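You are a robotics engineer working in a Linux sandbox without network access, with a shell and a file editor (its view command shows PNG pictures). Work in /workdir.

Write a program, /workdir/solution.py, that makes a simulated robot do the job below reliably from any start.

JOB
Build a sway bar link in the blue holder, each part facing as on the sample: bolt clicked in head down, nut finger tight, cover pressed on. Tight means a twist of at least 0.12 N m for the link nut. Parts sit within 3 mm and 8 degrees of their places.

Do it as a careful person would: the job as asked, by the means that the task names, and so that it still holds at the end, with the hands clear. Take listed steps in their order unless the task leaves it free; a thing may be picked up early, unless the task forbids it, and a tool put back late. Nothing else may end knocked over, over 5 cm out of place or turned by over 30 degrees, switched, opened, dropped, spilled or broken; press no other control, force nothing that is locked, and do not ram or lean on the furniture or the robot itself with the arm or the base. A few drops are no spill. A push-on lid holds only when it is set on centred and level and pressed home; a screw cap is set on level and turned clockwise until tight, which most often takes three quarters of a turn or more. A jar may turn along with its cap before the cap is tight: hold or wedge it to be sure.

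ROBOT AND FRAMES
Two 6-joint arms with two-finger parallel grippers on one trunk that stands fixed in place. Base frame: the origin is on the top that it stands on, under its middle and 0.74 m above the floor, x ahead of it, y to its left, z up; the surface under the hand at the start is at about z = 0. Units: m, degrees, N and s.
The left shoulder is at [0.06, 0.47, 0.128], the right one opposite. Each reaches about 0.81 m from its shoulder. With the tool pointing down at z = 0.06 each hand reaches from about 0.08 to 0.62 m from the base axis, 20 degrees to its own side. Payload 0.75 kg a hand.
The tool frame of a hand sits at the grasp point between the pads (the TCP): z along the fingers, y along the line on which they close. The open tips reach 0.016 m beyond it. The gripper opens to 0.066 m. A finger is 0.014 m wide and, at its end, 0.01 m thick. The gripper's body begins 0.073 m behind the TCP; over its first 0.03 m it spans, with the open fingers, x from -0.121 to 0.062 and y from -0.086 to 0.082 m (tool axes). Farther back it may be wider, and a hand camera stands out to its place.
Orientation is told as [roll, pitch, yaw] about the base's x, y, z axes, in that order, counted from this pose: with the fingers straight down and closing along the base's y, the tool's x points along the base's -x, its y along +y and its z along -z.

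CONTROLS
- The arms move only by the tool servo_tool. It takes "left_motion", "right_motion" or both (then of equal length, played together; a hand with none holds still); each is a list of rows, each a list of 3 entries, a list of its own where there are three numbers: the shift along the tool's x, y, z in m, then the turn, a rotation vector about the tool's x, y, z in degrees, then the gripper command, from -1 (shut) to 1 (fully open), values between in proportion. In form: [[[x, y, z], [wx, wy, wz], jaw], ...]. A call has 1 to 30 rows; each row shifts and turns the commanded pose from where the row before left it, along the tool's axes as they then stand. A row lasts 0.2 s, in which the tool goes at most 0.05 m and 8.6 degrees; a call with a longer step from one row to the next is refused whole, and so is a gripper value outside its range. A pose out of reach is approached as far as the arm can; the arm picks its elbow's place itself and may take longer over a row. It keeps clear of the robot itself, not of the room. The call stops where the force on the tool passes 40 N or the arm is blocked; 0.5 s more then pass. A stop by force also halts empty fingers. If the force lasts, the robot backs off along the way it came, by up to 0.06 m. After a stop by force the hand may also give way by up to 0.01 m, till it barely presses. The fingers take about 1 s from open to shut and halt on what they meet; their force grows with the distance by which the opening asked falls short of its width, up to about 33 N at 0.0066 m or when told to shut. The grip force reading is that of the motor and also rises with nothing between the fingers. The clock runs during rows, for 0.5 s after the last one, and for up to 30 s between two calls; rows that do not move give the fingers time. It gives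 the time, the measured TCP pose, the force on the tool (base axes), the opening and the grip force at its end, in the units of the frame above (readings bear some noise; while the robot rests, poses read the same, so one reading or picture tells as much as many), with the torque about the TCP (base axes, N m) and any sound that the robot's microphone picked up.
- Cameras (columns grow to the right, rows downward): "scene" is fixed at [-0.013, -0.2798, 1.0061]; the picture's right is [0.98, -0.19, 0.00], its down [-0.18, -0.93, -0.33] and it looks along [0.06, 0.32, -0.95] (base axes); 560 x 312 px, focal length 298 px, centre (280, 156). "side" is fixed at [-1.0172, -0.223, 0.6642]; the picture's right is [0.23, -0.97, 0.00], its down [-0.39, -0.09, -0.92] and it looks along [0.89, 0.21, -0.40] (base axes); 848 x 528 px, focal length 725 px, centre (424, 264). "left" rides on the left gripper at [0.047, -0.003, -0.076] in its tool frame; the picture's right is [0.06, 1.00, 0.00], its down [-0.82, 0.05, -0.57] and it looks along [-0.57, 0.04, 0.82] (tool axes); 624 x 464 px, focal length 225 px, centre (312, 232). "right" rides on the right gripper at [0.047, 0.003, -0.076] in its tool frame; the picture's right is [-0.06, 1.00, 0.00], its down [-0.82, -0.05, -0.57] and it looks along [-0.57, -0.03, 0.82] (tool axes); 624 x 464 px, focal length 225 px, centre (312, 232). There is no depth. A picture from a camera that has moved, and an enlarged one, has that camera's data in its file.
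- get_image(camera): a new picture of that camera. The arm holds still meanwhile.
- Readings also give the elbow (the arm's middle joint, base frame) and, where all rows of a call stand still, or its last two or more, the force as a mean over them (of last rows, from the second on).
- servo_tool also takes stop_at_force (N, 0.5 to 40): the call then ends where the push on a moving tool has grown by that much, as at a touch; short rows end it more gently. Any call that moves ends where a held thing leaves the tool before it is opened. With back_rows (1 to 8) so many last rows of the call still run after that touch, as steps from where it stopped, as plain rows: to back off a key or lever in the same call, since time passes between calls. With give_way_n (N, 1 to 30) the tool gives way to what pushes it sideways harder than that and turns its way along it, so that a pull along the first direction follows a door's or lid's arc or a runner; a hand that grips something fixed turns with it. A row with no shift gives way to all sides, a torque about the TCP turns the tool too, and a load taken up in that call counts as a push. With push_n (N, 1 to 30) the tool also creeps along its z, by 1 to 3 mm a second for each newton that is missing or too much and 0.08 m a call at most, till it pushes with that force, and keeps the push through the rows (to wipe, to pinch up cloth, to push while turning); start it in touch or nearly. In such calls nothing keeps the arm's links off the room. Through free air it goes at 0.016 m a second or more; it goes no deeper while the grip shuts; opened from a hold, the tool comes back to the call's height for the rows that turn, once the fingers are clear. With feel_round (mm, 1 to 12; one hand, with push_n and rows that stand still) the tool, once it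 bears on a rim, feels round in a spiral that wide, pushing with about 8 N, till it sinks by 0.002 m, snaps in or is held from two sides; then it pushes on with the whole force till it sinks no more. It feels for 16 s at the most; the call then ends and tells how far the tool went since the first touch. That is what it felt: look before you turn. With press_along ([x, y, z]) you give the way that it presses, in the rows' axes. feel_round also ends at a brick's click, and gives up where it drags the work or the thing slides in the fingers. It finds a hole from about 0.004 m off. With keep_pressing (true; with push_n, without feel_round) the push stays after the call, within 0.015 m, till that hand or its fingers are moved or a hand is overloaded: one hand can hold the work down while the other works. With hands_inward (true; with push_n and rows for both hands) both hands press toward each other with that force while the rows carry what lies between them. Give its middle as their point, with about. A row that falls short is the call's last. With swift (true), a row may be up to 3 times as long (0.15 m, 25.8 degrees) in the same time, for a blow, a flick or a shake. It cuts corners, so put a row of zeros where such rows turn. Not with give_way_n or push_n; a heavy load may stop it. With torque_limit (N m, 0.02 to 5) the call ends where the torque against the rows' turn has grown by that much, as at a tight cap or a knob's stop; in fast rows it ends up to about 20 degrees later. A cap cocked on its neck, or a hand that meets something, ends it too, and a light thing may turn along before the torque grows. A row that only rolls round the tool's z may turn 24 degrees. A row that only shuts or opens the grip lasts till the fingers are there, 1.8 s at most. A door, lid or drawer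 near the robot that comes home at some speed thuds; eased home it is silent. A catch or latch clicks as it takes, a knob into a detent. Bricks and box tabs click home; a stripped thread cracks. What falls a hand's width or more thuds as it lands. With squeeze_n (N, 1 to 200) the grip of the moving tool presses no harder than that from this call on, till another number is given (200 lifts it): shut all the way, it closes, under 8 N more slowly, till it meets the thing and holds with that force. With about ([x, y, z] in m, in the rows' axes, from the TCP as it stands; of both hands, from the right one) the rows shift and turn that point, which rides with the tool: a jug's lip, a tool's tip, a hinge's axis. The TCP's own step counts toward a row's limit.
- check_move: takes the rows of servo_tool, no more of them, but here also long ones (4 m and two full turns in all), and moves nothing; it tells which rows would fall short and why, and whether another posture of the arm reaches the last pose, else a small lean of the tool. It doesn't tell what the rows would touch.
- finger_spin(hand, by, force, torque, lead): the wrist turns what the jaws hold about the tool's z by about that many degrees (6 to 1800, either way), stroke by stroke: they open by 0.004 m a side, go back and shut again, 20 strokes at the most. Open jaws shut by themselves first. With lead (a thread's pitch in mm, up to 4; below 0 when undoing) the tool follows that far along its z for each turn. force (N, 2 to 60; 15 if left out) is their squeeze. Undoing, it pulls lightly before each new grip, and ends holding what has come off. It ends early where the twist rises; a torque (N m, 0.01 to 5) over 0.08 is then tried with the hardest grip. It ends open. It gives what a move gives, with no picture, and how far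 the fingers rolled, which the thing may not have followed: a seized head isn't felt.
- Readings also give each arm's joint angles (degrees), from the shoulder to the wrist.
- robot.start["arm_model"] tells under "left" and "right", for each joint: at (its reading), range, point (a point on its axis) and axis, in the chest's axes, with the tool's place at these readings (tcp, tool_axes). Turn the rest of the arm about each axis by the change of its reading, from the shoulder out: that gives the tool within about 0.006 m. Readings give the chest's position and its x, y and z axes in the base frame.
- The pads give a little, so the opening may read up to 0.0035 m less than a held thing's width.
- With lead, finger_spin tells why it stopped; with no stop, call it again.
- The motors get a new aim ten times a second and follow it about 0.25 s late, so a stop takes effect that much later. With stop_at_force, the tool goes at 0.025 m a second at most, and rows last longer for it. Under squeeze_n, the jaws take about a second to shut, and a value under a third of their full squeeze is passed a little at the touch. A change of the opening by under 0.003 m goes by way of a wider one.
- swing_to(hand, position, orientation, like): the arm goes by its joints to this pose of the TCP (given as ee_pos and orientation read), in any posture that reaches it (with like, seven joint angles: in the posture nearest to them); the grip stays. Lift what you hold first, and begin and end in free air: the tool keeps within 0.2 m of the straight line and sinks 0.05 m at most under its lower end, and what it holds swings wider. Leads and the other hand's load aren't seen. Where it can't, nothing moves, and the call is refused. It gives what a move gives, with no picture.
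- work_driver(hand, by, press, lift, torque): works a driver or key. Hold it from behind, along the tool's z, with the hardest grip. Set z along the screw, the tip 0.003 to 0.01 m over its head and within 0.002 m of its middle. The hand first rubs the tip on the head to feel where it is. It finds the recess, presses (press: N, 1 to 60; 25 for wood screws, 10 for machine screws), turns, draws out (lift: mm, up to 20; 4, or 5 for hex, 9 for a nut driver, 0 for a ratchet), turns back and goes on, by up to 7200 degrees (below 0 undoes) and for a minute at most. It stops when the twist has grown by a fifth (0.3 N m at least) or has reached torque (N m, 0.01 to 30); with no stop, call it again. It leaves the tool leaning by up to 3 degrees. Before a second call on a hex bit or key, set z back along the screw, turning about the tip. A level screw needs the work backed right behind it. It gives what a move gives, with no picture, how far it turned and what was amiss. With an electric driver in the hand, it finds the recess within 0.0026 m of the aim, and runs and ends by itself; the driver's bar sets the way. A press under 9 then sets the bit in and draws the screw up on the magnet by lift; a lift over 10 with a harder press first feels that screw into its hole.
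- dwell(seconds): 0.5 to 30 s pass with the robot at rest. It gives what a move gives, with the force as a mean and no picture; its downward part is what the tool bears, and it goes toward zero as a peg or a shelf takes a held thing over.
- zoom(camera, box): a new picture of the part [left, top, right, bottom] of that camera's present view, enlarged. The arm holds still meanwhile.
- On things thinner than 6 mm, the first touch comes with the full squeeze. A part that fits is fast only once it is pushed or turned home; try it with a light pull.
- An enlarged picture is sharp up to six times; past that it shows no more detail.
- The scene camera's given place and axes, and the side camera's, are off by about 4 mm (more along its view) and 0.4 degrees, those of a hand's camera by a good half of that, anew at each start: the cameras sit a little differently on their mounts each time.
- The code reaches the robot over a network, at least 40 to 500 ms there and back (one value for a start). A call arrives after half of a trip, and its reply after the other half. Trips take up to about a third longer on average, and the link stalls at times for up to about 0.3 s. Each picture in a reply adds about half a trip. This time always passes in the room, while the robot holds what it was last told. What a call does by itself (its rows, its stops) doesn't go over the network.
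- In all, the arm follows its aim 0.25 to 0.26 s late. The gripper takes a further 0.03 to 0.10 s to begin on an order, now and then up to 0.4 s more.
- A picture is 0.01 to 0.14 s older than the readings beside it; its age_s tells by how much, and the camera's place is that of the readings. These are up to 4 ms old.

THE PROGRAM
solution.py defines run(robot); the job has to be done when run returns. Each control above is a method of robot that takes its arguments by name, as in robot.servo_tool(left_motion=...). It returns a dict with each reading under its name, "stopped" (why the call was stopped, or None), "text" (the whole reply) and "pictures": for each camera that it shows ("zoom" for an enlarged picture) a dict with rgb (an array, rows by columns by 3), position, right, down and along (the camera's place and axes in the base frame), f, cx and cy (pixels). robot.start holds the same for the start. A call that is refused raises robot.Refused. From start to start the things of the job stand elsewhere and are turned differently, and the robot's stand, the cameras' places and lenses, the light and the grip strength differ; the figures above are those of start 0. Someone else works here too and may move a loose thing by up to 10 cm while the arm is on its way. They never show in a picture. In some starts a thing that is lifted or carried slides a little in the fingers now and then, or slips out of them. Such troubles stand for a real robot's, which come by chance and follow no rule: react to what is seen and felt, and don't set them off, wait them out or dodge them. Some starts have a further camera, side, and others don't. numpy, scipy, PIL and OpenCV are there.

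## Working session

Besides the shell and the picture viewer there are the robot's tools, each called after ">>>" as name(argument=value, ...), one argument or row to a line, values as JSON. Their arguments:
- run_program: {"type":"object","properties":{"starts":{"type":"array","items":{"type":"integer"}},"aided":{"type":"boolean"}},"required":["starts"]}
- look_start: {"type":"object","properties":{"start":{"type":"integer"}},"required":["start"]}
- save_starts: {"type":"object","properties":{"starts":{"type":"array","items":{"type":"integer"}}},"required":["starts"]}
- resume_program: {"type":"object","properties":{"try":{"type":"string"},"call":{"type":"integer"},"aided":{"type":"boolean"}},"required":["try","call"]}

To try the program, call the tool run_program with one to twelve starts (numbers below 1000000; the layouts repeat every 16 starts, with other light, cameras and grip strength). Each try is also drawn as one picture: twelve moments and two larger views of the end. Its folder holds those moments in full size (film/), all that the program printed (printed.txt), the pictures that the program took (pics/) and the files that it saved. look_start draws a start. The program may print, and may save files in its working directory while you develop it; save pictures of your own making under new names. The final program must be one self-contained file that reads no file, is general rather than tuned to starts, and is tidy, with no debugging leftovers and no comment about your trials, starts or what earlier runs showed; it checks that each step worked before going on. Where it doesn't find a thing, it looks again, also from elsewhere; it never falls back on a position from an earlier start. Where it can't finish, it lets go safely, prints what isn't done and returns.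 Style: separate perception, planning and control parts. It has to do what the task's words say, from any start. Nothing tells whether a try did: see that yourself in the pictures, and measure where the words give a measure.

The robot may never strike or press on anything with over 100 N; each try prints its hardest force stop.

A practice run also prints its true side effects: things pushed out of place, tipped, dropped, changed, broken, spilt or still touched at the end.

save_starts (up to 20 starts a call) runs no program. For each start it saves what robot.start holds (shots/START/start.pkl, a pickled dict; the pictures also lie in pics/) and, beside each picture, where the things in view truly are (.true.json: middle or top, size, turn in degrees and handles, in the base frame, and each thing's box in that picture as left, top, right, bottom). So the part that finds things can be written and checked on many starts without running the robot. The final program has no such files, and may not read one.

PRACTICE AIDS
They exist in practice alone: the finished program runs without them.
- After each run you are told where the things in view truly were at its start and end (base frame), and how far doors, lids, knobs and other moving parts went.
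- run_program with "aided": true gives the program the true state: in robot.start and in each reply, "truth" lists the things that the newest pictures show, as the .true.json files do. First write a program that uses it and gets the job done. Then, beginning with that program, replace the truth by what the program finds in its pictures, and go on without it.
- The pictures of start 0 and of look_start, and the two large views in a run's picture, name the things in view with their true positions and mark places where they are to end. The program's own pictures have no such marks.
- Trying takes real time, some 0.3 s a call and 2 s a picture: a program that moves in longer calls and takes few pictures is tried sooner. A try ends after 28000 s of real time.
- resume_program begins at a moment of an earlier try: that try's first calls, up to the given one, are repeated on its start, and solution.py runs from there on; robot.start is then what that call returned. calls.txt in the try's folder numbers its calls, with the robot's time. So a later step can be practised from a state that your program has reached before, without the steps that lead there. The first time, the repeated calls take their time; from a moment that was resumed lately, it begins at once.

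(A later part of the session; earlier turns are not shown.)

```bash
cd /workdir/src; cat d_models.py e_calib.py f_eyes.py
```

```text
# ======================================================================
# Perception: the things of the job (sizes in mm, z along each part's axis)
# ======================================================================

def bore(radius, low, high):
    pocket = post(radius, low, high)
    pocket.solid = cv2.dilate(pocket.solid.astype(np.uint8), np.ones((5, 5))).astype(bool)
    return pocket


def peg(at, top):
    return Lathe([(0, 9), (7.5, 9), (7.5, 19), (4, 19), (4, top), (0, top)], at)


WASHER_SHAPE = Shape([Lathe([(5.46, -3.56), (12.6, -3.56), (16.62, 0.53), (16.62, 3.52), (15.34, 3.52), (12.29, -1.55),
                             (5.46, -1.55)])])
BUSHING_SHAPE = Shape([Lathe([(6.61, -10.34), (10.58, -10.34), (13.12, -6.19), (14.05, -2.64), (14.05, 4.81), (13.27, 5.75),
                              (9.01, 5.75), (9.01, 9.8), (8.56, 10.3), (6.34, 10.3), (5.27, 8.31), (5.27, -8.31)],
                             crease=48 * DEG)])
SPACER_SHAPE = Shape([Lathe([(5.39, -27.5), (7.56, -27.5), (8.02, -26.9), (8.02, 26.9), (7.56, 27.5), (5.39, 27.5)])])
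COVER_SHAPE = Shape([Lathe([(10.5, -8.4), (12.91, -8.4), (12.91, 6.95), (11.4, 8.4), (0, 8.4), (0, 6), (10.5, 6)])])
NUT_SHAPE = Shape([Prism(hexagon(17.08), -4, 4)], [bore(5.37, -4, 4)])
BOLT_SHAPE = Shape([Prism(hexagon(16.2), -82, -76.5), Prism(hexagon(16.2), -76.5, -75.6, hexagon(13.8)),
                    Lathe([(0, -75.6), (4.75, -75.6), (4.75, 53.4), (4.9, 53.5), (4.9, 80.73), (3.92, 82), (0, 82)])])
BOLT_END = Shape([Lathe([(0, -16.6), (4.9, -16.6), (4.9, 10.73), (3.92, 12), (0, 12)])])
BOLT_HEAD = Shape(BOLT_SHAPE.solids[:2] + [post(4.75, -75.6, -45)])
BOLT_TIP = Pose(None, (0, 0, 0.07))
HOLDER = Shape([Prism(rectangle(69.4, 109.4), 0, 7.7), post(12, 8, 29)]
               + [post(7, 8, 9.3, (0, y)) for y in (-42, 42)]
               + [Prism(hexagon(10, (0, y), 0), 9.3, 14) for y in (-42, 42)],
               [Prism(hexagon(17.1, turn=0), 23, 29, skin=-0.05 * MM)])
BOARD = Shape([Prism(rectangle(140, 210), 0, 9)])
BOLT_CUP = Shape([Lathe([(10, 9), (14, 9), (14, 34), (10, 34)], (-30, 65))])
BOLT_BOARD = Shape(BOARD.solids + BOLT_CUP.solids + [peg((-30, 0), 33), peg((35, -65), 25)])
NUT_BOARD = Shape(BOARD.solids + [peg((-30, 0), 25), post(8, 9, 11.5, (35, -65))])


class Kind:
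    """A kind of part: its shape and colour, and the (tilt in degrees, height in mm) at which it can lie."""

    def __init__(self, name, shape, colour, count, width, rests, two_ended=False):
        self.name, self.shape, self.colour, self.count = name, shape, colour, count
        self.width, self.rests, self.two_ended = width * MM, rests, two_ended
        self.radius, self.half = max(shape.high[:2]), shape.high[2]


WASHER = Kind("washer", WASHER_SHAPE, "gold", 4, 32, [(0, 3.5), (180, 3.3)])
BUSHING = Kind("bushing", BUSHING_SHAPE, "red", 4, 27, [(0, 10), (180, 10), (90, 13.5), (65, 13), (30, 14), (125, 14)])
SPACER = Kind("spacer", SPACER_SHAPE, "black", 1, 15, [(0, 27.5), (90, 7.5)], two_ended=True)
COVER = Kind("cover", COVER_SHAPE, "yellow", 1, 25, [(0, 8.5), (180, 8.3), (90, 12.5)])
NUT = Kind("nut", NUT_SHAPE, "steel", 1, 17, [(0, 4), (90, 8.5)], two_ended=True)
BOLT = Kind("bolt", BOLT_SHAPE, "steel", 1, 10, [(91, 6.5)])
KINDS = (BUSHING, COVER, SPACER, WASHER, NUT, BOLT)
FLIPPED = rot_y(np.pi)
FIXTURES = {"holder": HOLDER, "bolt board": BOLT_BOARD, "nut board": NUT_BOARD}
SHARED_PEGS = [(BUSHING, Pose(FLIPPED, (0.035, 0.065, 0.0293))), (WASHER, Pose(None, (0.035, 0, 0.0225))),
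               (WASHER, Pose(FLIPPED, (-0.03, -0.065, 0.0176)))]
PEGGED = {"bolt board": SHARED_PEGS + [(BOLT, Pose(None, (-0.03, 0.065, 0.091)))],
          "nut board": SHARED_PEGS + [(NUT, Pose(None, (-0.03, 0.065, 0.023)))], "holder": []}
STUDS = {"holder": [(0, 0, 12, 29), (0, 42, 7, 14), (0, -42, 7, 14)],
         "bolt board": [(-30, 65, 14, 34), (35, 65, 6, 33), (35, 0, 6, 26), (-30, -65, 6, 26), (-30, 0, 7, 33), (35, -65, 7, 25)],
         "nut board": [(-30, 65, 6, 26), (35, 65, 6, 33), (35, 0, 6, 26), (-30, -65, 6, 26), (-30, 0, 7, 25), (35, -65, 8, 12)]}
SAMPLE = Shape([Prism(rectangle(84, 84), 0, 22), post(20, 22, 192)])
POLE = Shape([Prism(hexagon(38), 95, 600, hexagon(38, (-184, 0))), post(52, 0, 50), post(42, 50, 85), post(30, 85, 112)])
ARM_FOOT = Shape([post(112, 0, 20), post(66, 20, 200), Prism(np.array(rectangle(140, 104)) - (135, 0), 0, 72)])
TIP_X, TIP_Z = 2.4 * MM, 16.7 * MM


def fingertips(width):
    """The outline that the hand's camera shows of its two fingertips, in the tool's frame."""
    outline = np.array([(12.9, 8.9, -5.3), (7.6, 1.85, 16.7), (7.6, 0, 16.7), (-2.8, 0, 16.7), (-8.1, 1.55, -5.3)])
    return Shape([Wire((outline + [0, width / MM / 2, 0]) * [1, sign, 1]) for sign in (-1, 1)])


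def fingers(width):
    """A shape that holds both fingers, in the tool's frame."""
    def section(sign, x_low, x_high, y_low, y_high):
        corners = [(x_high, y_low), (x_high, y_high), (x_low, y_high), (x_low, y_low)]
        return [(x, sign * (y + width / MM / 2)) for x, y in corners][::sign]
    return Shape([Prism(section(sign, -25.5, 30.5, 5.8, 34), -73, 17.2, section(sign, -3.2, 8.0, -0.4, 2.4))
                  for sign in (-1, 1)])


# ======================================================================
# Perception: where the hands and cameras truly are, learnt from the pictures
# ======================================================================

class Unknown:
    """Some numbers that are to be estimated, with a first guess and how far it may be off."""

    def __init__(self, span, sigma, guess):
        self.span, self.sigma = span, np.array(sigma, float)
        self.guess = np.zeros(len(sigma)) + guess
        self.value = self.guess.copy()


class Sighting:
    """A pose that a camera saw: a fixture's, or without a place that of the camera's own fingertips."""

    def __init__(self, view, fit, place, noise):
        self.source, self.q, self.told, self.place = view.source, view.q, view.told, place
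        self.seen, self.score = fit.seen, fit.score
        self.weight = np.linalg.cholesky(np.linalg.inv(noise)).T


def standing(place):
    x, y, yaw = place.value
    return Pose(rot_z(yaw), (x, y, 0))


class Calibration:
    """Joint offsets, camera mounts and the fixtures' places, fitted to all sightings so far."""

    GATE = 6.0

    def __init__(self, start):
        self.unknowns, self.sightings, self.places, self.cover = [], [], {}, np.zeros((0, 0))
        self.footing, self.told_mount = {}, {}
        for side in SIDES:
            tool, camera = told_pose(start, side), View(start["pictures"][side]).told
            self.footing[side] = flat(camera.p - tool(HAND_CAMERA[side]))
            self.told_mount[side] = tool.moved(self.footing[side]).inv * camera
        self.offsets = {side: self.unknown([1.6 * DEG] * 6) for side in SIDES}
        self.mounts = {side: self.unknown([4 * MM] * 3 + [0.25 * DEG] * 3) for side in SIDES}
        self.mounts["scene"] = self.unknown([6 * MM] * 3 + [0.5 * DEG] * 3)

    def unknown(self, sigma, guess=0.0):
        self.unknowns.append(Unknown(np.arange(len(sigma)) + len(self.cover), sigma, guess))
        self.cover = block_diag(self.cover, np.diag(np.square(sigma)))
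        return self.unknowns[-1]

    def joints(self, reply, side):
        """An arm's joints as they are read, allowing for the footing by which its camera's told place differs."""
        return joints_for(side, told_pose(reply, side).moved(self.footing[side]))

    def slip(self, side):
        """True less read joint angles."""
        return self.offsets[side].value

    def tool(self, side, q):
        return tool_at(side, q + self.slip(side))

    def mount(self, side):
        return self.told_mount[side].nudged(self.mounts[side].value)

    def camera(self, view):
        if view.source in SIDES:
            return self.tool(view.source, view.q) * self.mount(view.source)
        return view.told.nudged(self.mounts[view.source].value)

    def adopt(self, view):
        """Give a view its camera's true pose."""
        if view.source in SIDES:
            view.q = joints_for(view.source, view.told * self.told_mount[view.source].inv)
        view.pose = self.camera(view)
        return view

    def landmark(self, name):
        return standing(self.places[name])

    def place_landmark(self, name, pose):
        self.places[name] = self.unknown([30 * MM, 30 * MM, 10 * DEG], (pose.p[0], pose.p[1], pose.yaw))

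    def slope(self, function, source, place=None):
        """A function's value, and its derivative by the unknowns of a camera and a place."""
        here = function()
        slope = np.zeros((len(here), len(self.cover)))
        for unknown in filter(None, (self.offsets.get(source), self.mounts[source], place)):
            for k, column in enumerate(unknown.span):
                unknown.value[k] += 1e-6
                slope[:, column] = (function() - here) / 1e-6
                unknown.value[k] -= 1e-6
        return here, slope

    def miss(self, sighting):
        def function():
            if sighting.place is None:
                return (self.mount(sighting.source) * sighting.seen).p
            return (self.camera(sighting) * sighting.seen).minus(standing(sighting.place))
        return self.slope(function, sighting.source, sighting.place)

    def doubt(self, view, name):
        """How far (m) a fixture may lie from where the view's camera expects it."""
        _, slope = self.slope(lambda: self.camera(view).inv(self.landmark(name).p), view.source, self.places[name])
        return float(np.sqrt(np.linalg.eigvalsh(slope @ self.cover @ slope.T)[-1]))

    def learn(self, view, fit, name=None):
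        """Take in a fit of a fixture, or of the fingertips, unless it is at odds with all else."""
        if name is None:
            noise = np.eye(3) * (0.3 * MM) ** 2
        else:
            ray = np.r_[fit.pose.p - view.pose.p, 0, 0, 0]
            scale, tilt = np.array((0.008, 1.0 * DEG) if name == "holder" else (0.003, 0.2 * DEG)) * max(1, 2.5 * norm(ray))
            noise = (np.linalg.inv(fit.information + spread(0.1, 1.0)) + np.outer(ray, ray) * scale ** 2
                     + np.linalg.inv(spread(0.35 * MM, tilt, 0.2 * DEG)))
        sighting = Sighting(view, fit, self.places.get(name), noise)
        miss, slope = self.miss(sighting)
        surprise = np.sqrt(miss @ np.linalg.solve(slope @ self.cover @ slope.T + noise, miss))
        self.last = (surprise, miss)  #D
        if surprise > self.GATE:
            poorer = [s for s in self.sightings if s.source == view.source and s.place is sighting.place
                      and s.score < fit.score - 0.1]
            self.sightings = [s for s in self.sightings if s not in poorer]
            if poorer:
                self.solve()
            return bool(poorer) and self.learn(view, fit, name)
        self.sightings.append(sighting)
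        self.solve()
        view.pose = self.camera(view)
        return True

    def solve(self):
        prior = np.concatenate([unknown.sigma for unknown in self.unknowns]) ** -2
        for turn in range(3):
            information = np.diag(prior)
            pull = prior * np.concatenate([unknown.guess - unknown.value for unknown in self.unknowns])
            for sighting in self.sightings:
                miss, slope = (sighting.weight @ x for x in self.miss(sighting))
                trust = 1.0 if turn == 0 and sighting is self.sightings[-1] else 1 / (1 + miss @ miss / 25)
                information = information + trust * slope.T @ slope
                pull -= trust * slope.T @ miss
            self.cover = np.linalg.inv(information)
            step = self.cover @ pull
            for unknown in self.unknowns:
                unknown.value += step[unknown.span]


# ======================================================================
# Perception: taking pictures
# ======================================================================

def corners(shape, pose):
    return pose(np.array(np.meshgrid(*zip(shape.low, shape.high))).reshape(3, -1).T)


class Eyes:
    """Takes pictures and gives them their cameras' true poses."""

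    def __init__(self, link, calibration, hands):
        self.link, self.calibration, self.hands = link, calibration, hands
        self.lenses = {name: View(link.start["pictures"][name], name) for name in (*SIDES, "scene")}

    def lens(self, camera):
        """The camera's whole view as it is placed now, for telling what it would show."""
        view = self.lenses[camera]
        view.q = self.hands[camera].q if camera in SIDES else None
        view.pose = self.calibration.camera(view)
        return self.masked(view)

    def masked(self, view):
        if view.source in SIDES:
            tool, mask = self.calibration.tool(view.source, view.q), np.zeros(view.blind.shape, np.uint8)
            for finger in fingers(self.hands[view.source].width).solids:
                outline = view.pixels(tool([a + share * (b - a) for a, b in finger.lines[:4] for share in (0.1, 1)]))
                cv2.fillConvexPoly(mask, cv2.convexHull(outline.astype(np.int32)), 1)
            view.blind = cv2.dilate(mask, np.ones((5, 5))) > 0
        return view

    def taken(self, picture, camera):
        """The view of a new picture, which also tells where its arm has come to rest."""
        view = self.calibration.adopt(View(picture, camera))
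        if camera in SIDES:
            self.hands[camera].q = view.q
        return self.masked(view)

    def whole(self, camera):
        return self.taken(self.link("get_image", camera=camera)["pictures"][camera], camera)

    def enlarged(self, camera, box):
        return self.taken(self.link("zoom", camera=camera, box=[int(round(x)) for x in box])["pictures"]["zoom"], camera)

    def at(self, camera, points, margin):
        """An enlarged picture that holds the points, with a margin (m) around them."""
        lens = self.lens(camera)
        uv = np.clip(lens.pixels(points), 0, lens.size)
        extent = np.ptp(uv, axis=0) + 2 * margin / lens.pixel_size(np.mean(points, axis=0))
        half = np.clip((extent / lens.size).max(), 1 / 6, 1) * lens.size / 2
        middle = np.clip((uv.min(0) + uv.max(0)) / 2, half, lens.size - half)
        return self.enlarged(camera, np.r_[middle - half, middle + half])

    def mosaic(self, camera, points, detail):
        """Enlarged pictures, joined to one that holds the points at so many m a pixel."""
        lens = self.whole(camera)
        gain = float(np.clip(lens.pixel_size(np.mean(points, axis=0)) / detail, 1, 6))
        uv = np.clip(lens.pixels(points), 0, lens.size)
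        low, high, tile = np.floor(uv.min(0)), np.ceil(uv.max(0)), np.round(lens.size / gain)
        wanted = np.zeros(lens.size[::-1], np.uint8)
        cv2.fillConvexPoly(wanted, cv2.convexHull(uv.astype(np.int32)), 1)
        canvas = np.zeros((*np.round((high - low) * gain).astype(int)[::-1], 3), np.uint8)
        filled, centre = np.zeros(canvas.shape[:2], bool), (lens.centre - low) * gain
        for top in np.arange(low[1], high[1] - 2, tile[1] - 1):
            used = np.flatnonzero(wanted[int(top):int(top + tile[1])].any(0))
            for left in np.arange(used[0], used[-1] - 2, tile[0] - 1):
                corner = np.minimum((left, top), lens.size - tile)
                view = self.enlarged(camera, np.r_[corner, corner + tile])
                scale = lens.f * gain / view.f
                warp = np.c_[np.eye(2) * scale, centre - 0.5 - scale * (view.centre - 0.5)]
                covered = cv2.warpAffine(np.ones(view.blind.shape, np.float32), warp, canvas.shape[1::-1]) > 0.99
                (u0, v0), (u1, v1) = corner.astype(int), (corner + tile).astype(int)
                exposure = lens.rgb[v0:v1, u0:u1].mean((0, 1)) / np.maximum(view.rgb.mean((0, 1)), 1)
                even = np.clip(view.rgb * exposure, 0, 255).astype(np.uint8)
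                canvas[covered] = cv2.warpAffine(even, warp, canvas.shape[1::-1])[covered]
                filled |= covered
        told = lens.told
        view = View(dict(rgb=canvas, f=lens.f * gain, cx=centre[0], cy=centre[1], position=told.p,
                         right=told.R[:, 0], down=told.R[:, 1], along=told.R[:, 2]), camera)
        self.masked(self.calibration.adopt(view)).blind |= ~filled
        return view
```

```bash
cd /workdir/src; cat g_detect.py i_scene.py
```

```text
# ======================================================================
# Perception: finding things in a view
# ======================================================================

TABLE_COLOUR = np.array([0.28, 0.47, 0.53], np.float32)
CELL = 2 * MM
PLAN = np.stack(np.meshgrid(np.arange(-0.25, 0.45, CELL), np.arange(-0.45, 0.45, CELL), indexing="ij"), -1)


def disc(radius):
    return cv2.getStructuringElement(cv2.MORPH_ELLIPSE, (2 * int(max(radius, 1)) + 1,) * 2)


def silhouette(view, shape, pose):
    mask = np.zeros(view.blind.shape, np.uint8)
    for solid in shape.solids:
        points = pose(solid.edges(pose.inv(view.pose.p), 10 * MM)[0])
        points = points[view.pose.inv(points)[:, 2] > 0.03]
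        if len(points) > 2:
            cv2.fillConvexPoly(mask, cv2.convexHull(np.clip(view.pixels(points), -2e4, 2e4).astype(np.int32)), 1)
    return mask > 0


def colour_masks(view):
    """Which pixels have the colours of the table and of the things on it, once the table's is made the usual one."""
    smooth = cv2.GaussianBlur(view.rgb.astype(np.float32), (0, 0), 0.7)
    red, green, blue = cv2.split(smooth)
    teal = (green > 1.15 * red + 3) & (blue > 1.1 * red + 3) & (blue < 1.33 * green) & ~view.blind
    table = np.median(smooth[teal], axis=0) if teal.sum() > 500 else 255 * TABLE_COLOUR
    hue, strength, value = cv2.split(cv2.cvtColor(smooth * (TABLE_COLOUR / table), cv2.COLOR_RGB2HSV))
    masks = {"table": (np.abs(hue - 193) < 11) & (strength > 0.3) & (value > 0.2),
             "blue": (hue > 205) & (hue < 238) & (strength > 0.26) & (value > 0.3),
             "wood": (hue > 26) & (hue < 46) & (strength > 0.27) & (strength < 0.6),
             "red": ((hue < 15) | (hue > 340)) & (strength > 0.45) & (value > 0.12),
             "yellow": (hue > 42) & (hue < 60) & (strength > 0.6) & (value > 0.45),
             "gold": (hue < 85) & ((hue > 45) & (strength > 0.33) | (hue > 35) & (strength > 0.56)),
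             "black": (value < 0.35) & ((strength < 0.33) | (value < 0.2)),
             "steel": (strength < 0.22) & (value > 0.3),
             "pale": (strength < 0.3) & (value > 0.6)}
    return {name: mask & ~view.blind for name, mask in masks.items()}


def colour_match(view, mask, shape, pose):
    """How well a mask fills a shape's outline and leaves the border around it empty, 1 at best."""
    inside = silhouette(view, shape, pose)
    border = (cv2.dilate(inside.astype(np.uint8), disc(4 * MM / view.pixel_size(pose.p))) > 0) & ~inside & ~view.blind
    inside &= ~view.blind
    return float(mask[inside].mean() - 0.7 * mask[border].mean()) if inside.any() and border.any() else 0.0


def from_above(view, mask, z):
    """A mask of the picture as it falls on the plan of the table, for things at a height."""
    points = np.dstack([PLAN, np.full(PLAN.shape[:2], z)])
    uv = (view.pixels(points) - 0.5).astype(np.float32)
    return cv2.remap(mask.astype(np.float32), uv[..., 0], uv[..., 1], cv2.INTER_LINEAR)


def best_slabs(own, table, shape, count):
    """Poses at which a rectangular plate best covers its own colour with the table around it."""
    half = shape.high[:2] / CELL
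    span = np.arange(-int(norm(half)) - 8, int(norm(half)) + 9)
    cells = np.stack(np.meshgrid(span, span, indexing="ij"), -1)
    best, best_yaw = np.full(own.shape, -9.0), np.zeros(own.shape)
    for yaw in np.arange(0, 180, 5) * DEG:
        beyond = (np.abs(cells @ rot_z(yaw)[:2, :2]) - half).max(-1)
        inside, ring = beyond < 0, (beyond > 1) & (beyond < 7)
        kernel = (inside / inside.sum() - 0.7 * ring / ring.sum()).astype(np.float32)
        score = cv2.filter2D(own - table, -1, kernel, borderType=cv2.BORDER_CONSTANT)
        best_yaw[score > best], best = yaw, np.maximum(best, score)
    found = []
    for _ in range(count):
        cell = np.unravel_index(best.argmax(), best.shape)
        if best[cell] > 0.75:
            found.append(Pose(rot_z(best_yaw[cell]), np.r_[PLAN[cell], 0]))
        best[np.linalg.norm(PLAN - PLAN[cell], axis=-1) < 2 * min(shape.high[:2])] = -9
    return found


def fit_flat(view, shape, pose, reach=8 * MM):
    """Fit a shape that stands level at a known height."""
    loose = view.source in SIDES
    return locate(view, shape, pose, spread((0.02, 0.02, 0.01 if loose else 0.002), (2 if loose else 0.3) * DEG, 5 * DEG),
                  reach, keep=2)


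def find_holder(view, masks):
    slabs = best_slabs(from_above(view, masks["blue"], 0.008), from_above(view, masks["table"], 0), HOLDER, 3)
    return max((fit_flat(view, HOLDER, pose) for pose in slabs), key=lambda fit: fit.score, default=None)


def find_boards(view, masks):
    """Fits of the parts boards by name; what stands on the pegs tells which is which, and which way round."""
    def pegs_match(pose):
        return sum(colour_match(view, masks[kind.colour], kind.shape, pose * place) for kind, place in SHARED_PEGS)

    def own_score(name, pose):
        shape, place = (BOLT_CUP, Pose()) if name == "bolt board" else (NUT.shape, PEGGED[name][-1][1])
        return fit_edges(view, shape, pose * place, spread(0.7 * MM, 0.5 * DEG), (1.5, 1.2)).score

    found = {}
    for slab in best_slabs(from_above(view, masks["wood"], 0.009), from_above(view, masks["table"], 0), BOARD, 2):
        slab = fit_flat(view, BOARD, slab).pose
        pose = max((slab, slab * Pose(rot_z(np.pi))), key=pegs_match)
        site = pose * PEGGED["nut board"][-1][1]
        if view.shows(site.p) and pegs_match(pose) > 0.6:
            nut = colour_match(view, masks["steel"], NUT.shape, site)
            name = "nut board" if own_score("nut board", pose) + nut > own_score("bolt board", pose) + 0.25 else "bolt board"
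            fit = fit_edges(view, FIXTURES[name], pose, spread(2 * MM, 0.5 * DEG), (2, 1.2))
            if fit.score > 0.3:
                found[name] = fit
    return found


def find_sample(view, masks, boards):
    """The sample's foot: a wooden square under a column with red bushings and a yellow cover."""
    def share(mask, z, radius):
        kernel = disc(radius / CELL).astype(np.float32)
        return cv2.filter2D(from_above(view, mask, z), -1, kernel / kernel.sum())
    wood = masks["wood"].copy()
    for board in boards:
        wood &= ~silhouette(view, BOARD, board)
    foot = share(wood | masks["red"] | masks["gold"], 0.02, 0.038) - share(masks["table"], 0.02, 0.038)
    stack = sum(share(masks[colour], z, 0.008) for colour, z in (("red", 0.05), ("red", 0.15), ("yellow", 0.18)))
    score = foot + 0.4 * stack + 0.3 * share(masks["table"], 0, 0.08)
    cell = np.unravel_index(score.argmax(), score.shape)
    return np.r_[PLAN[cell], 0] if foot[cell] > 0.45 and stack[cell] > 0.8 else None


def find_table(view, masks):
    """Cells of the plan that the view shows to be the table's top."""
    return cv2.morphologyEx((from_above(view, masks["table"], 0) > 0.5).astype(np.uint8), cv2.MORPH_OPEN, disc(3)) > 0


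def find_clutter(view, masks, table):
    """Boxes around pale things on the table that have no part in the job, such as the sign."""
    pale = ((from_above(view, masks["pale"], 0.02) > 0.5) & table).astype(np.uint8)
    pale = cv2.morphologyEx(cv2.morphologyEx(pale, cv2.MORPH_CLOSE, disc(4)), cv2.MORPH_OPEN, disc(5))
    boxes = []
    for outline in cv2.findContours(pale, cv2.RETR_EXTERNAL, cv2.CHAIN_APPROX_SIMPLE)[0]:
        middle, size, turn = cv2.minAreaRect(outline[:, 0, ::-1].astype(np.float32))
        middle = PLAN[0, 0] + np.array(middle) * CELL
        if norm(middle) > 0.08 and max(size) * CELL > 0.05:
            boxes.append((Pose(rot_z(turn * DEG), np.r_[middle, 0.024]), np.r_[np.array(size) * CELL / 2 + 3 * MM, 0.024]))
    return boxes


def blobs(view, mask, kind):
    """(pixel, way across the table) of patches of a mask that are about as large as a part."""
    ground = view.at_height(view.size / 2, 0) if view.ray(view.size / 2)[2] < -0.3 else view.pose(0.3 * UP)
    scale = view.pixel_size(ground)
    mask = cv2.morphologyEx(mask.astype(np.uint8), cv2.MORPH_CLOSE, disc(1.5 * MM / scale))
    if kind is SPACER:
        mask &= 1 - cv2.dilate(cv2.morphologyEx(mask, cv2.MORPH_OPEN, disc(0.018 / scale)), disc(2 * MM / scale))
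    mask = cv2.morphologyEx(mask, cv2.MORPH_OPEN, disc((3 if kind is SPACER else 0.7) * MM / scale))
    found = []
    for outline in cv2.findContours(mask, cv2.RETR_EXTERNAL, cv2.CHAIN_APPROX_SIMPLE)[0]:
        middle, size, turn = cv2.minAreaRect(outline)
        point = view.at_height(middle, 0.015)
        extent = np.array(size) * view.pixel_size(point)
        if view.ray(middle)[2] < -0.2 and 0.45 * kind.width < extent.min() and extent.max() < 1.6 * kind.shape.size:
            along = heading(turn * DEG + (size[1] > size[0]) * np.pi / 2)[:2]
            found.append((np.array(middle) + 0.5, unit(view.at_height(middle + 3 * along, 0.015) - point)))
    return found


def resting_poses(view, kind, pixel, floor, way=None):
    """The ways that a part seen at a pixel may lie; floor gives the height of what is under a point."""
    poses = []
    for tilt, height in kind.rests:
        point = view.at_height(pixel, height * MM)
        point = view.at_height(pixel, height * MM + floor(point))
        if tilt % 180 == 0:
            ways = [heading(0)]
        elif way is not None and kind.half > 2 * kind.radius:
            ways = [way] if kind.two_ended else [way, -way]
        else:
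            ways = [heading(a * DEG) for a in range(0, 180 if kind.two_ended else 360, 45)]
        poses += [pose_along(np.cos(tilt * DEG) * UP + np.sin(tilt * DEG) * w, point) for w in ways]
    return [pose * Pose(rot_z(a * DEG)) for pose in poses for a in ((0, 20, 40) if kind is NUT else (0,))]


def spins(shape, pose):
    """A pose, and for the nut's corners some more that are turned about its axis."""
    return [pose * Pose(rot_z(a * DEG)) for a in ((0, 20, -20) if shape is NUT.shape else (0,))]


def fit_held(view, shape, pose, hiders=()):
    """Fit a part that the fingers hold, near a pose."""
    prior = spread(3 * MM, (1 if shape is BOLT_END else 5) * DEG, 20 * DEG, pose.axis)
    return best_of(locate(view, shape, start, prior, 4 * MM, hiders, keep=2) for start in spins(shape, pose))


def fit_swivelled(view, kind, pose, pivot, hiders=()):
    """Fit a part that may have slid in the fingers and turned by any angle about the line between them."""
    def attempt(start):
        return locate(view, kind.shape, start, spread(5 * MM, 10 * DEG, 20 * DEG, start.axis), 9 * MM, hiders, keep=1)
    angles = np.arange(0, 180 if kind in (NUT,) else 360, 15) * DEG
    fits = [attempt(pivot * Pose(rot_y(angle)) * pivot.inv * pose) for angle in angles]
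    return best_of(fit_held(view, kind.shape, fit.pose, hiders) for fit in sorted(fits, key=lambda fit: -fit.score)[:3])


def fit_head(view, pose, reach):
    """Fit the bolt to an enlarged picture of its head, with its other end staying where the pose has it."""
    pivot, head = pose(BOLT_TIP.p), -0.079 * UP
    prior = pinned(pivot, pose, 0.1 * MM) + spread(0.01, 3 * DEG, 20 * DEG, pose.axis)
    shank = [lambda points, eye: pose.inv(points)[:, 2] > -0.062]

    def swung(start, place):
        R = turn_onto(start(head) - pivot, place - pivot)
        return fit_edges(view, BOLT_HEAD, Pose(R @ start.R, pivot + R @ (start.p - pivot)), prior, (2, 1.5, 1.2), shank)

    turned = [pose * Pose(rot_z(a * DEG)) for a in range(-30, 30, 8)]
    rough = best_of(swung(start, slid(head)) for start in turned
                    for slid in slide_to_edges(view, BOLT_HEAD, start, reach, shank, keep=2)).pose
    across = unit(np.cross(view.pose.R[:, 0], pose.axis))
    fit_head.all = [swung(rough, rough(head) + shift * MM * across) for shift in np.arange(-2.8, 3, 0.4)]  #D
    return best_of(swung(rough, rough(head) + shift * MM * across) for shift in np.arange(-2.8, 3, 0.4))


def best_fit(view, kind, poses, hiders=(), height=4 * MM, tilt=12 * DEG):
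    """The best fit of a part from several first guesses."""
    def refine(pose, anchor, scatters):
        prior = spread((0.01, 0.01, height), tilt, 20 * DEG, anchor.axis)
        return fit_edges(view, kind.shape, pose, prior, scatters, hiders, anchor)
    rough = max(3.0, 1.5 * MM / view.pixel_size(poses[0].p))
    first = sorted(((refine(pose, pose, (rough, 0.6 * rough, 2)), pose) for pose in poses), key=lambda x: -x[0].score)
    fits = [refine(fit.pose, anchor, (0.6 * rough, 0.4 * rough + 1, 2, 1.5, 1.2)) for fit, anchor in first[:5]]
    best_fit.all = fits  #D
    return best_of(fits)


# ======================================================================
# Perception: what is known of the things on the table
# ======================================================================

class Part:
    def __init__(self, kind, pose, doubt, peg=None):
        self.kind, self.pose, self.doubt, self.peg = kind, pose, doubt, peg
        self.examined, self.misses = peg is not None, 0

    @property
    def balls(self):
        return part_balls(self.kind, self.pose)

    def blocks(self):
        if self.kind is BOLT:
            return [Block(self.pose, (5 * MM, BOLT.half), self.doubt, "bolt"),
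                    Block(self.pose * Pose(None, (0, 0, 3.2 * MM - BOLT.half)), (9.3 * MM, 3.2 * MM), self.doubt, "head")]
        return [Block(self.pose, (self.kind.radius, self.kind.half), self.doubt, self.kind.name)]


class Scene:
    """The fixtures, the parts that wait, the parts that are mounted, and whatever else is in the way."""

    def __init__(self, calibration):
        self.calibration = calibration
        self.fixtures, self.emptied = set(), set()
        self.sample, self.clutter = None, []
        self.table = np.zeros(PLAN.shape[:2], bool)
        self.parts, self.stack = [], []

    def fixture(self, name):
        return self.calibration.landmark(name)

    def waiting(self, kind):
        return [part for part in self.parts if part.kind is kind]

    def lacks(self, kind):
        return len(self.waiting(kind)) + sum(part.kind is kind for part in self.stack) < kind.count

    def floor(self, point):
        """The height of the table or plate under a point."""
        for name in self.fixtures:
            if (np.abs(self.fixture(name).inv(point)[:2]) < FIXTURES[name].high[:2]).all():
                return 8 * MM if name == "holder" else 9 * MM
        return 0.0

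    def on_table(self, point, margin=0.0):
        cell = np.round((point[:2] - PLAN[0, 0]) / CELL).astype(int)
        low, high = cell - int(margin / CELL), cell + int(margin / CELL) + 1
        return (low >= 0).all() and (high <= self.table.shape).all() and self.table[low[0]:high[0], low[1]:high[1]].all()

    def fixed_blocks(self):
        blocks = ROBOT_BLOCKS + OUTSKIRTS + [Block(pose, half, 2 * MM, "clutter") for pose, half in self.clutter]
        if self.sample is not None:
            blocks += [column(self.sample, 0.058, 0, 0.022, 0, "sample"), column(self.sample, 0.018, 0, 0.19, 6 * MM, "sample")]
        for name in self.fixtures:
            pose, half = self.fixture(name), FIXTURES[name].high[:2]
            blocks.append(Block(pose, np.r_[half, self.floor(pose.p)], 0, name))
            blocks += [column(pose(np.array([x, y, 0]) * MM), r * MM, 0, top * MM, 0, "peg") for x, y, r, top in STUDS[name]]
        return blocks

    def blocks(self, but=()):
        return [TABLE] + self.fixed_blocks() + [b for part in self.parts + self.stack if part not in but for b in part.blocks()]

    def masks(self, view):
        """The view's colours, with the robot's own fixed parts blanked out."""
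        view.blind |= silhouette(view, POLE, Pose())
        for shoulder in SHOULDER.values():
            view.blind |= silhouette(view, ARM_FOOT, Pose(None, flat(shoulder)))
        return colour_masks(view)

    def note_fixtures(self, view):
        masks = self.masks(view)
        fits = find_boards(view, masks) if not self.fixtures >= {"bolt board", "nut board"} else {}
        if "holder" not in self.fixtures:
            fits["holder"] = find_holder(view, masks)
        for name, fit in fits.items():
            if fit and fit.score > 0.33 and name not in self.fixtures:
                self.calibration.place_landmark(name, fit.pose)
                if self.calibration.learn(view, fit, name):
                    self.fixtures.add(name)

    def note_surroundings(self, view):
        masks = self.masks(view)
        seen = cv2.findNonZero((self.table | find_table(view, masks)).astype(np.uint8))
        if seen is not None:
            self.table = cv2.fillConvexPoly(np.zeros(self.table.shape, np.uint8), cv2.convexHull(seen), 1) > 0
        sample = find_sample(view, masks, [self.fixture(name) for name in self.fixtures - {"holder"}])
        if sample is not None:
            self.sample = sample
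        for pose, half in find_clutter(view, masks, self.table):
            known = [box for box in self.clutter if norm(box[0].p - pose.p) < 0.03]
            if self.floor(pose.p) == 0 and all(norm(half) > 0.9 * norm(box[1]) for box in known):
                self.clutter = [box for box in self.clutter if not any(box is k for k in known)] + [(pose, half)]

    def expect_pegged_parts(self):
        self.parts = [part for part in self.parts if part.peg is None]
        for name in self.fixtures:
            self.parts += [Part(kind, self.fixture(name) * place, 1.5 * MM, (name, k))
                           for k, (kind, place) in enumerate(PEGGED[name]) if (name, k) not in self.emptied]

    def forget(self, part):
        self.parts.remove(part)
        self.emptied.add(part.peg)

    def note_parts(self, view, kinds=KINDS):
        """Bring the list of waiting parts up to date with a view."""
        masks = self.masks(view)
        background = masks["table"] | masks["wood"] | masks["blue"]
        taken = np.zeros_like(view.blind) if self.sample is None else silhouette(view, SAMPLE, Pose(None, self.sample))
        for part in self.stack:
            taken |= silhouette(view, part.kind.shape, part.pose)
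        taken = cv2.dilate(taken.astype(np.uint8), disc(3)) > 0
        for kind in kinds:
            plain = kind in (BUSHING, COVER, SPACER)
            for part in self.waiting(kind) if plain else []:
                outline = silhouette(view, kind.shape, part.pose)
                if outline.any() and view.shows(part.pose.p, 8) and background[outline].mean() > 0.8:
                    self.forget(part)
            if plain or self.lacks(kind):
                self.note_kind(view, masks[kind.colour] & ~taken, kind)

    def likely_poses(self, view, kind, pixel, way):
        pegs = [self.fixture(name) * place for name in self.fixtures for own, place in PEGGED[name] if own is kind]
        pegs = [pose for pose in pegs if norm(view.at_height(pixel, pose.p[2]) - pose.p) < 5 * MM]
        return pegs + resting_poses(view, kind, pixel, self.floor, way)

    def study(self, view, part):
        """Fit a part in a close view, whichever way it lies."""
        kind, expected = part.kind, view.pixels(part.pose.p)
        hiders = [hidden_by(other.kind.shape, other.pose) for other in self.parts
                  if other is not part and norm(other.pose.p - part.pose.p) < 0.06]
        found = blobs(view, colour_masks(view)[kind.colour], kind)
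        pixel, way = min(found, key=lambda blob: norm(blob[0] - expected), default=(expected, None))
        poses = self.likely_poses(view, kind, pixel, way) + slide_to_edges(view, kind.shape, part.pose, 8 * MM, hiders)
        return best_fit(view, kind, poses, hiders, height=6 * MM)

    def note_kind(self, view, mask, kind):
        solid, found = [block for block in self.fixed_blocks() if block.name not in FIXTURES], []
        for pixel, way in blobs(view, mask, kind):
            point = view.at_height(pixel, 0.02)
            misses = [(norm(view.pixels(part.pose.p) - pixel) * view.pixel_size(part.pose.p), part) for part in self.parts]
            if not self.on_table(point) or any(miss < (5 if part.kind is kind else 10) * MM for miss, part in misses):
                continue
            poses = self.likely_poses(view, kind, pixel, way)
            if max(colour_match(view, mask, kind.shape, pose) for pose in poses[:2]) < 0.25:
                continue
            fit = best_fit(view, kind, poses, height=2 * MM)
            match = colour_match(view, mask, kind.shape, fit.pose)
            note('   seen', kind.name, fit.pose.p * 1000, fit.pose.axis, round(fit.score, 2), round(match, 2))
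            if fit.score > 0.33 and match > 0.4 and min(block.distance(fit.pose.p) for block in solid) > 0:
                found.append((fit.score + match, fit.pose))
        for _, pose in sorted(found, key=lambda x: -x[0])[:kind.count]:
            twin = [part for part in self.waiting(kind) if norm(part.pose.p - pose.p) < 0.8 * kind.width]
            if not any(norm(part.pose.p - pose.p) < 4 * MM for part in twin):
                for part in twin:
                    self.forget(part)
                self.parts.append(Part(kind, pose, 3 * MM))
```

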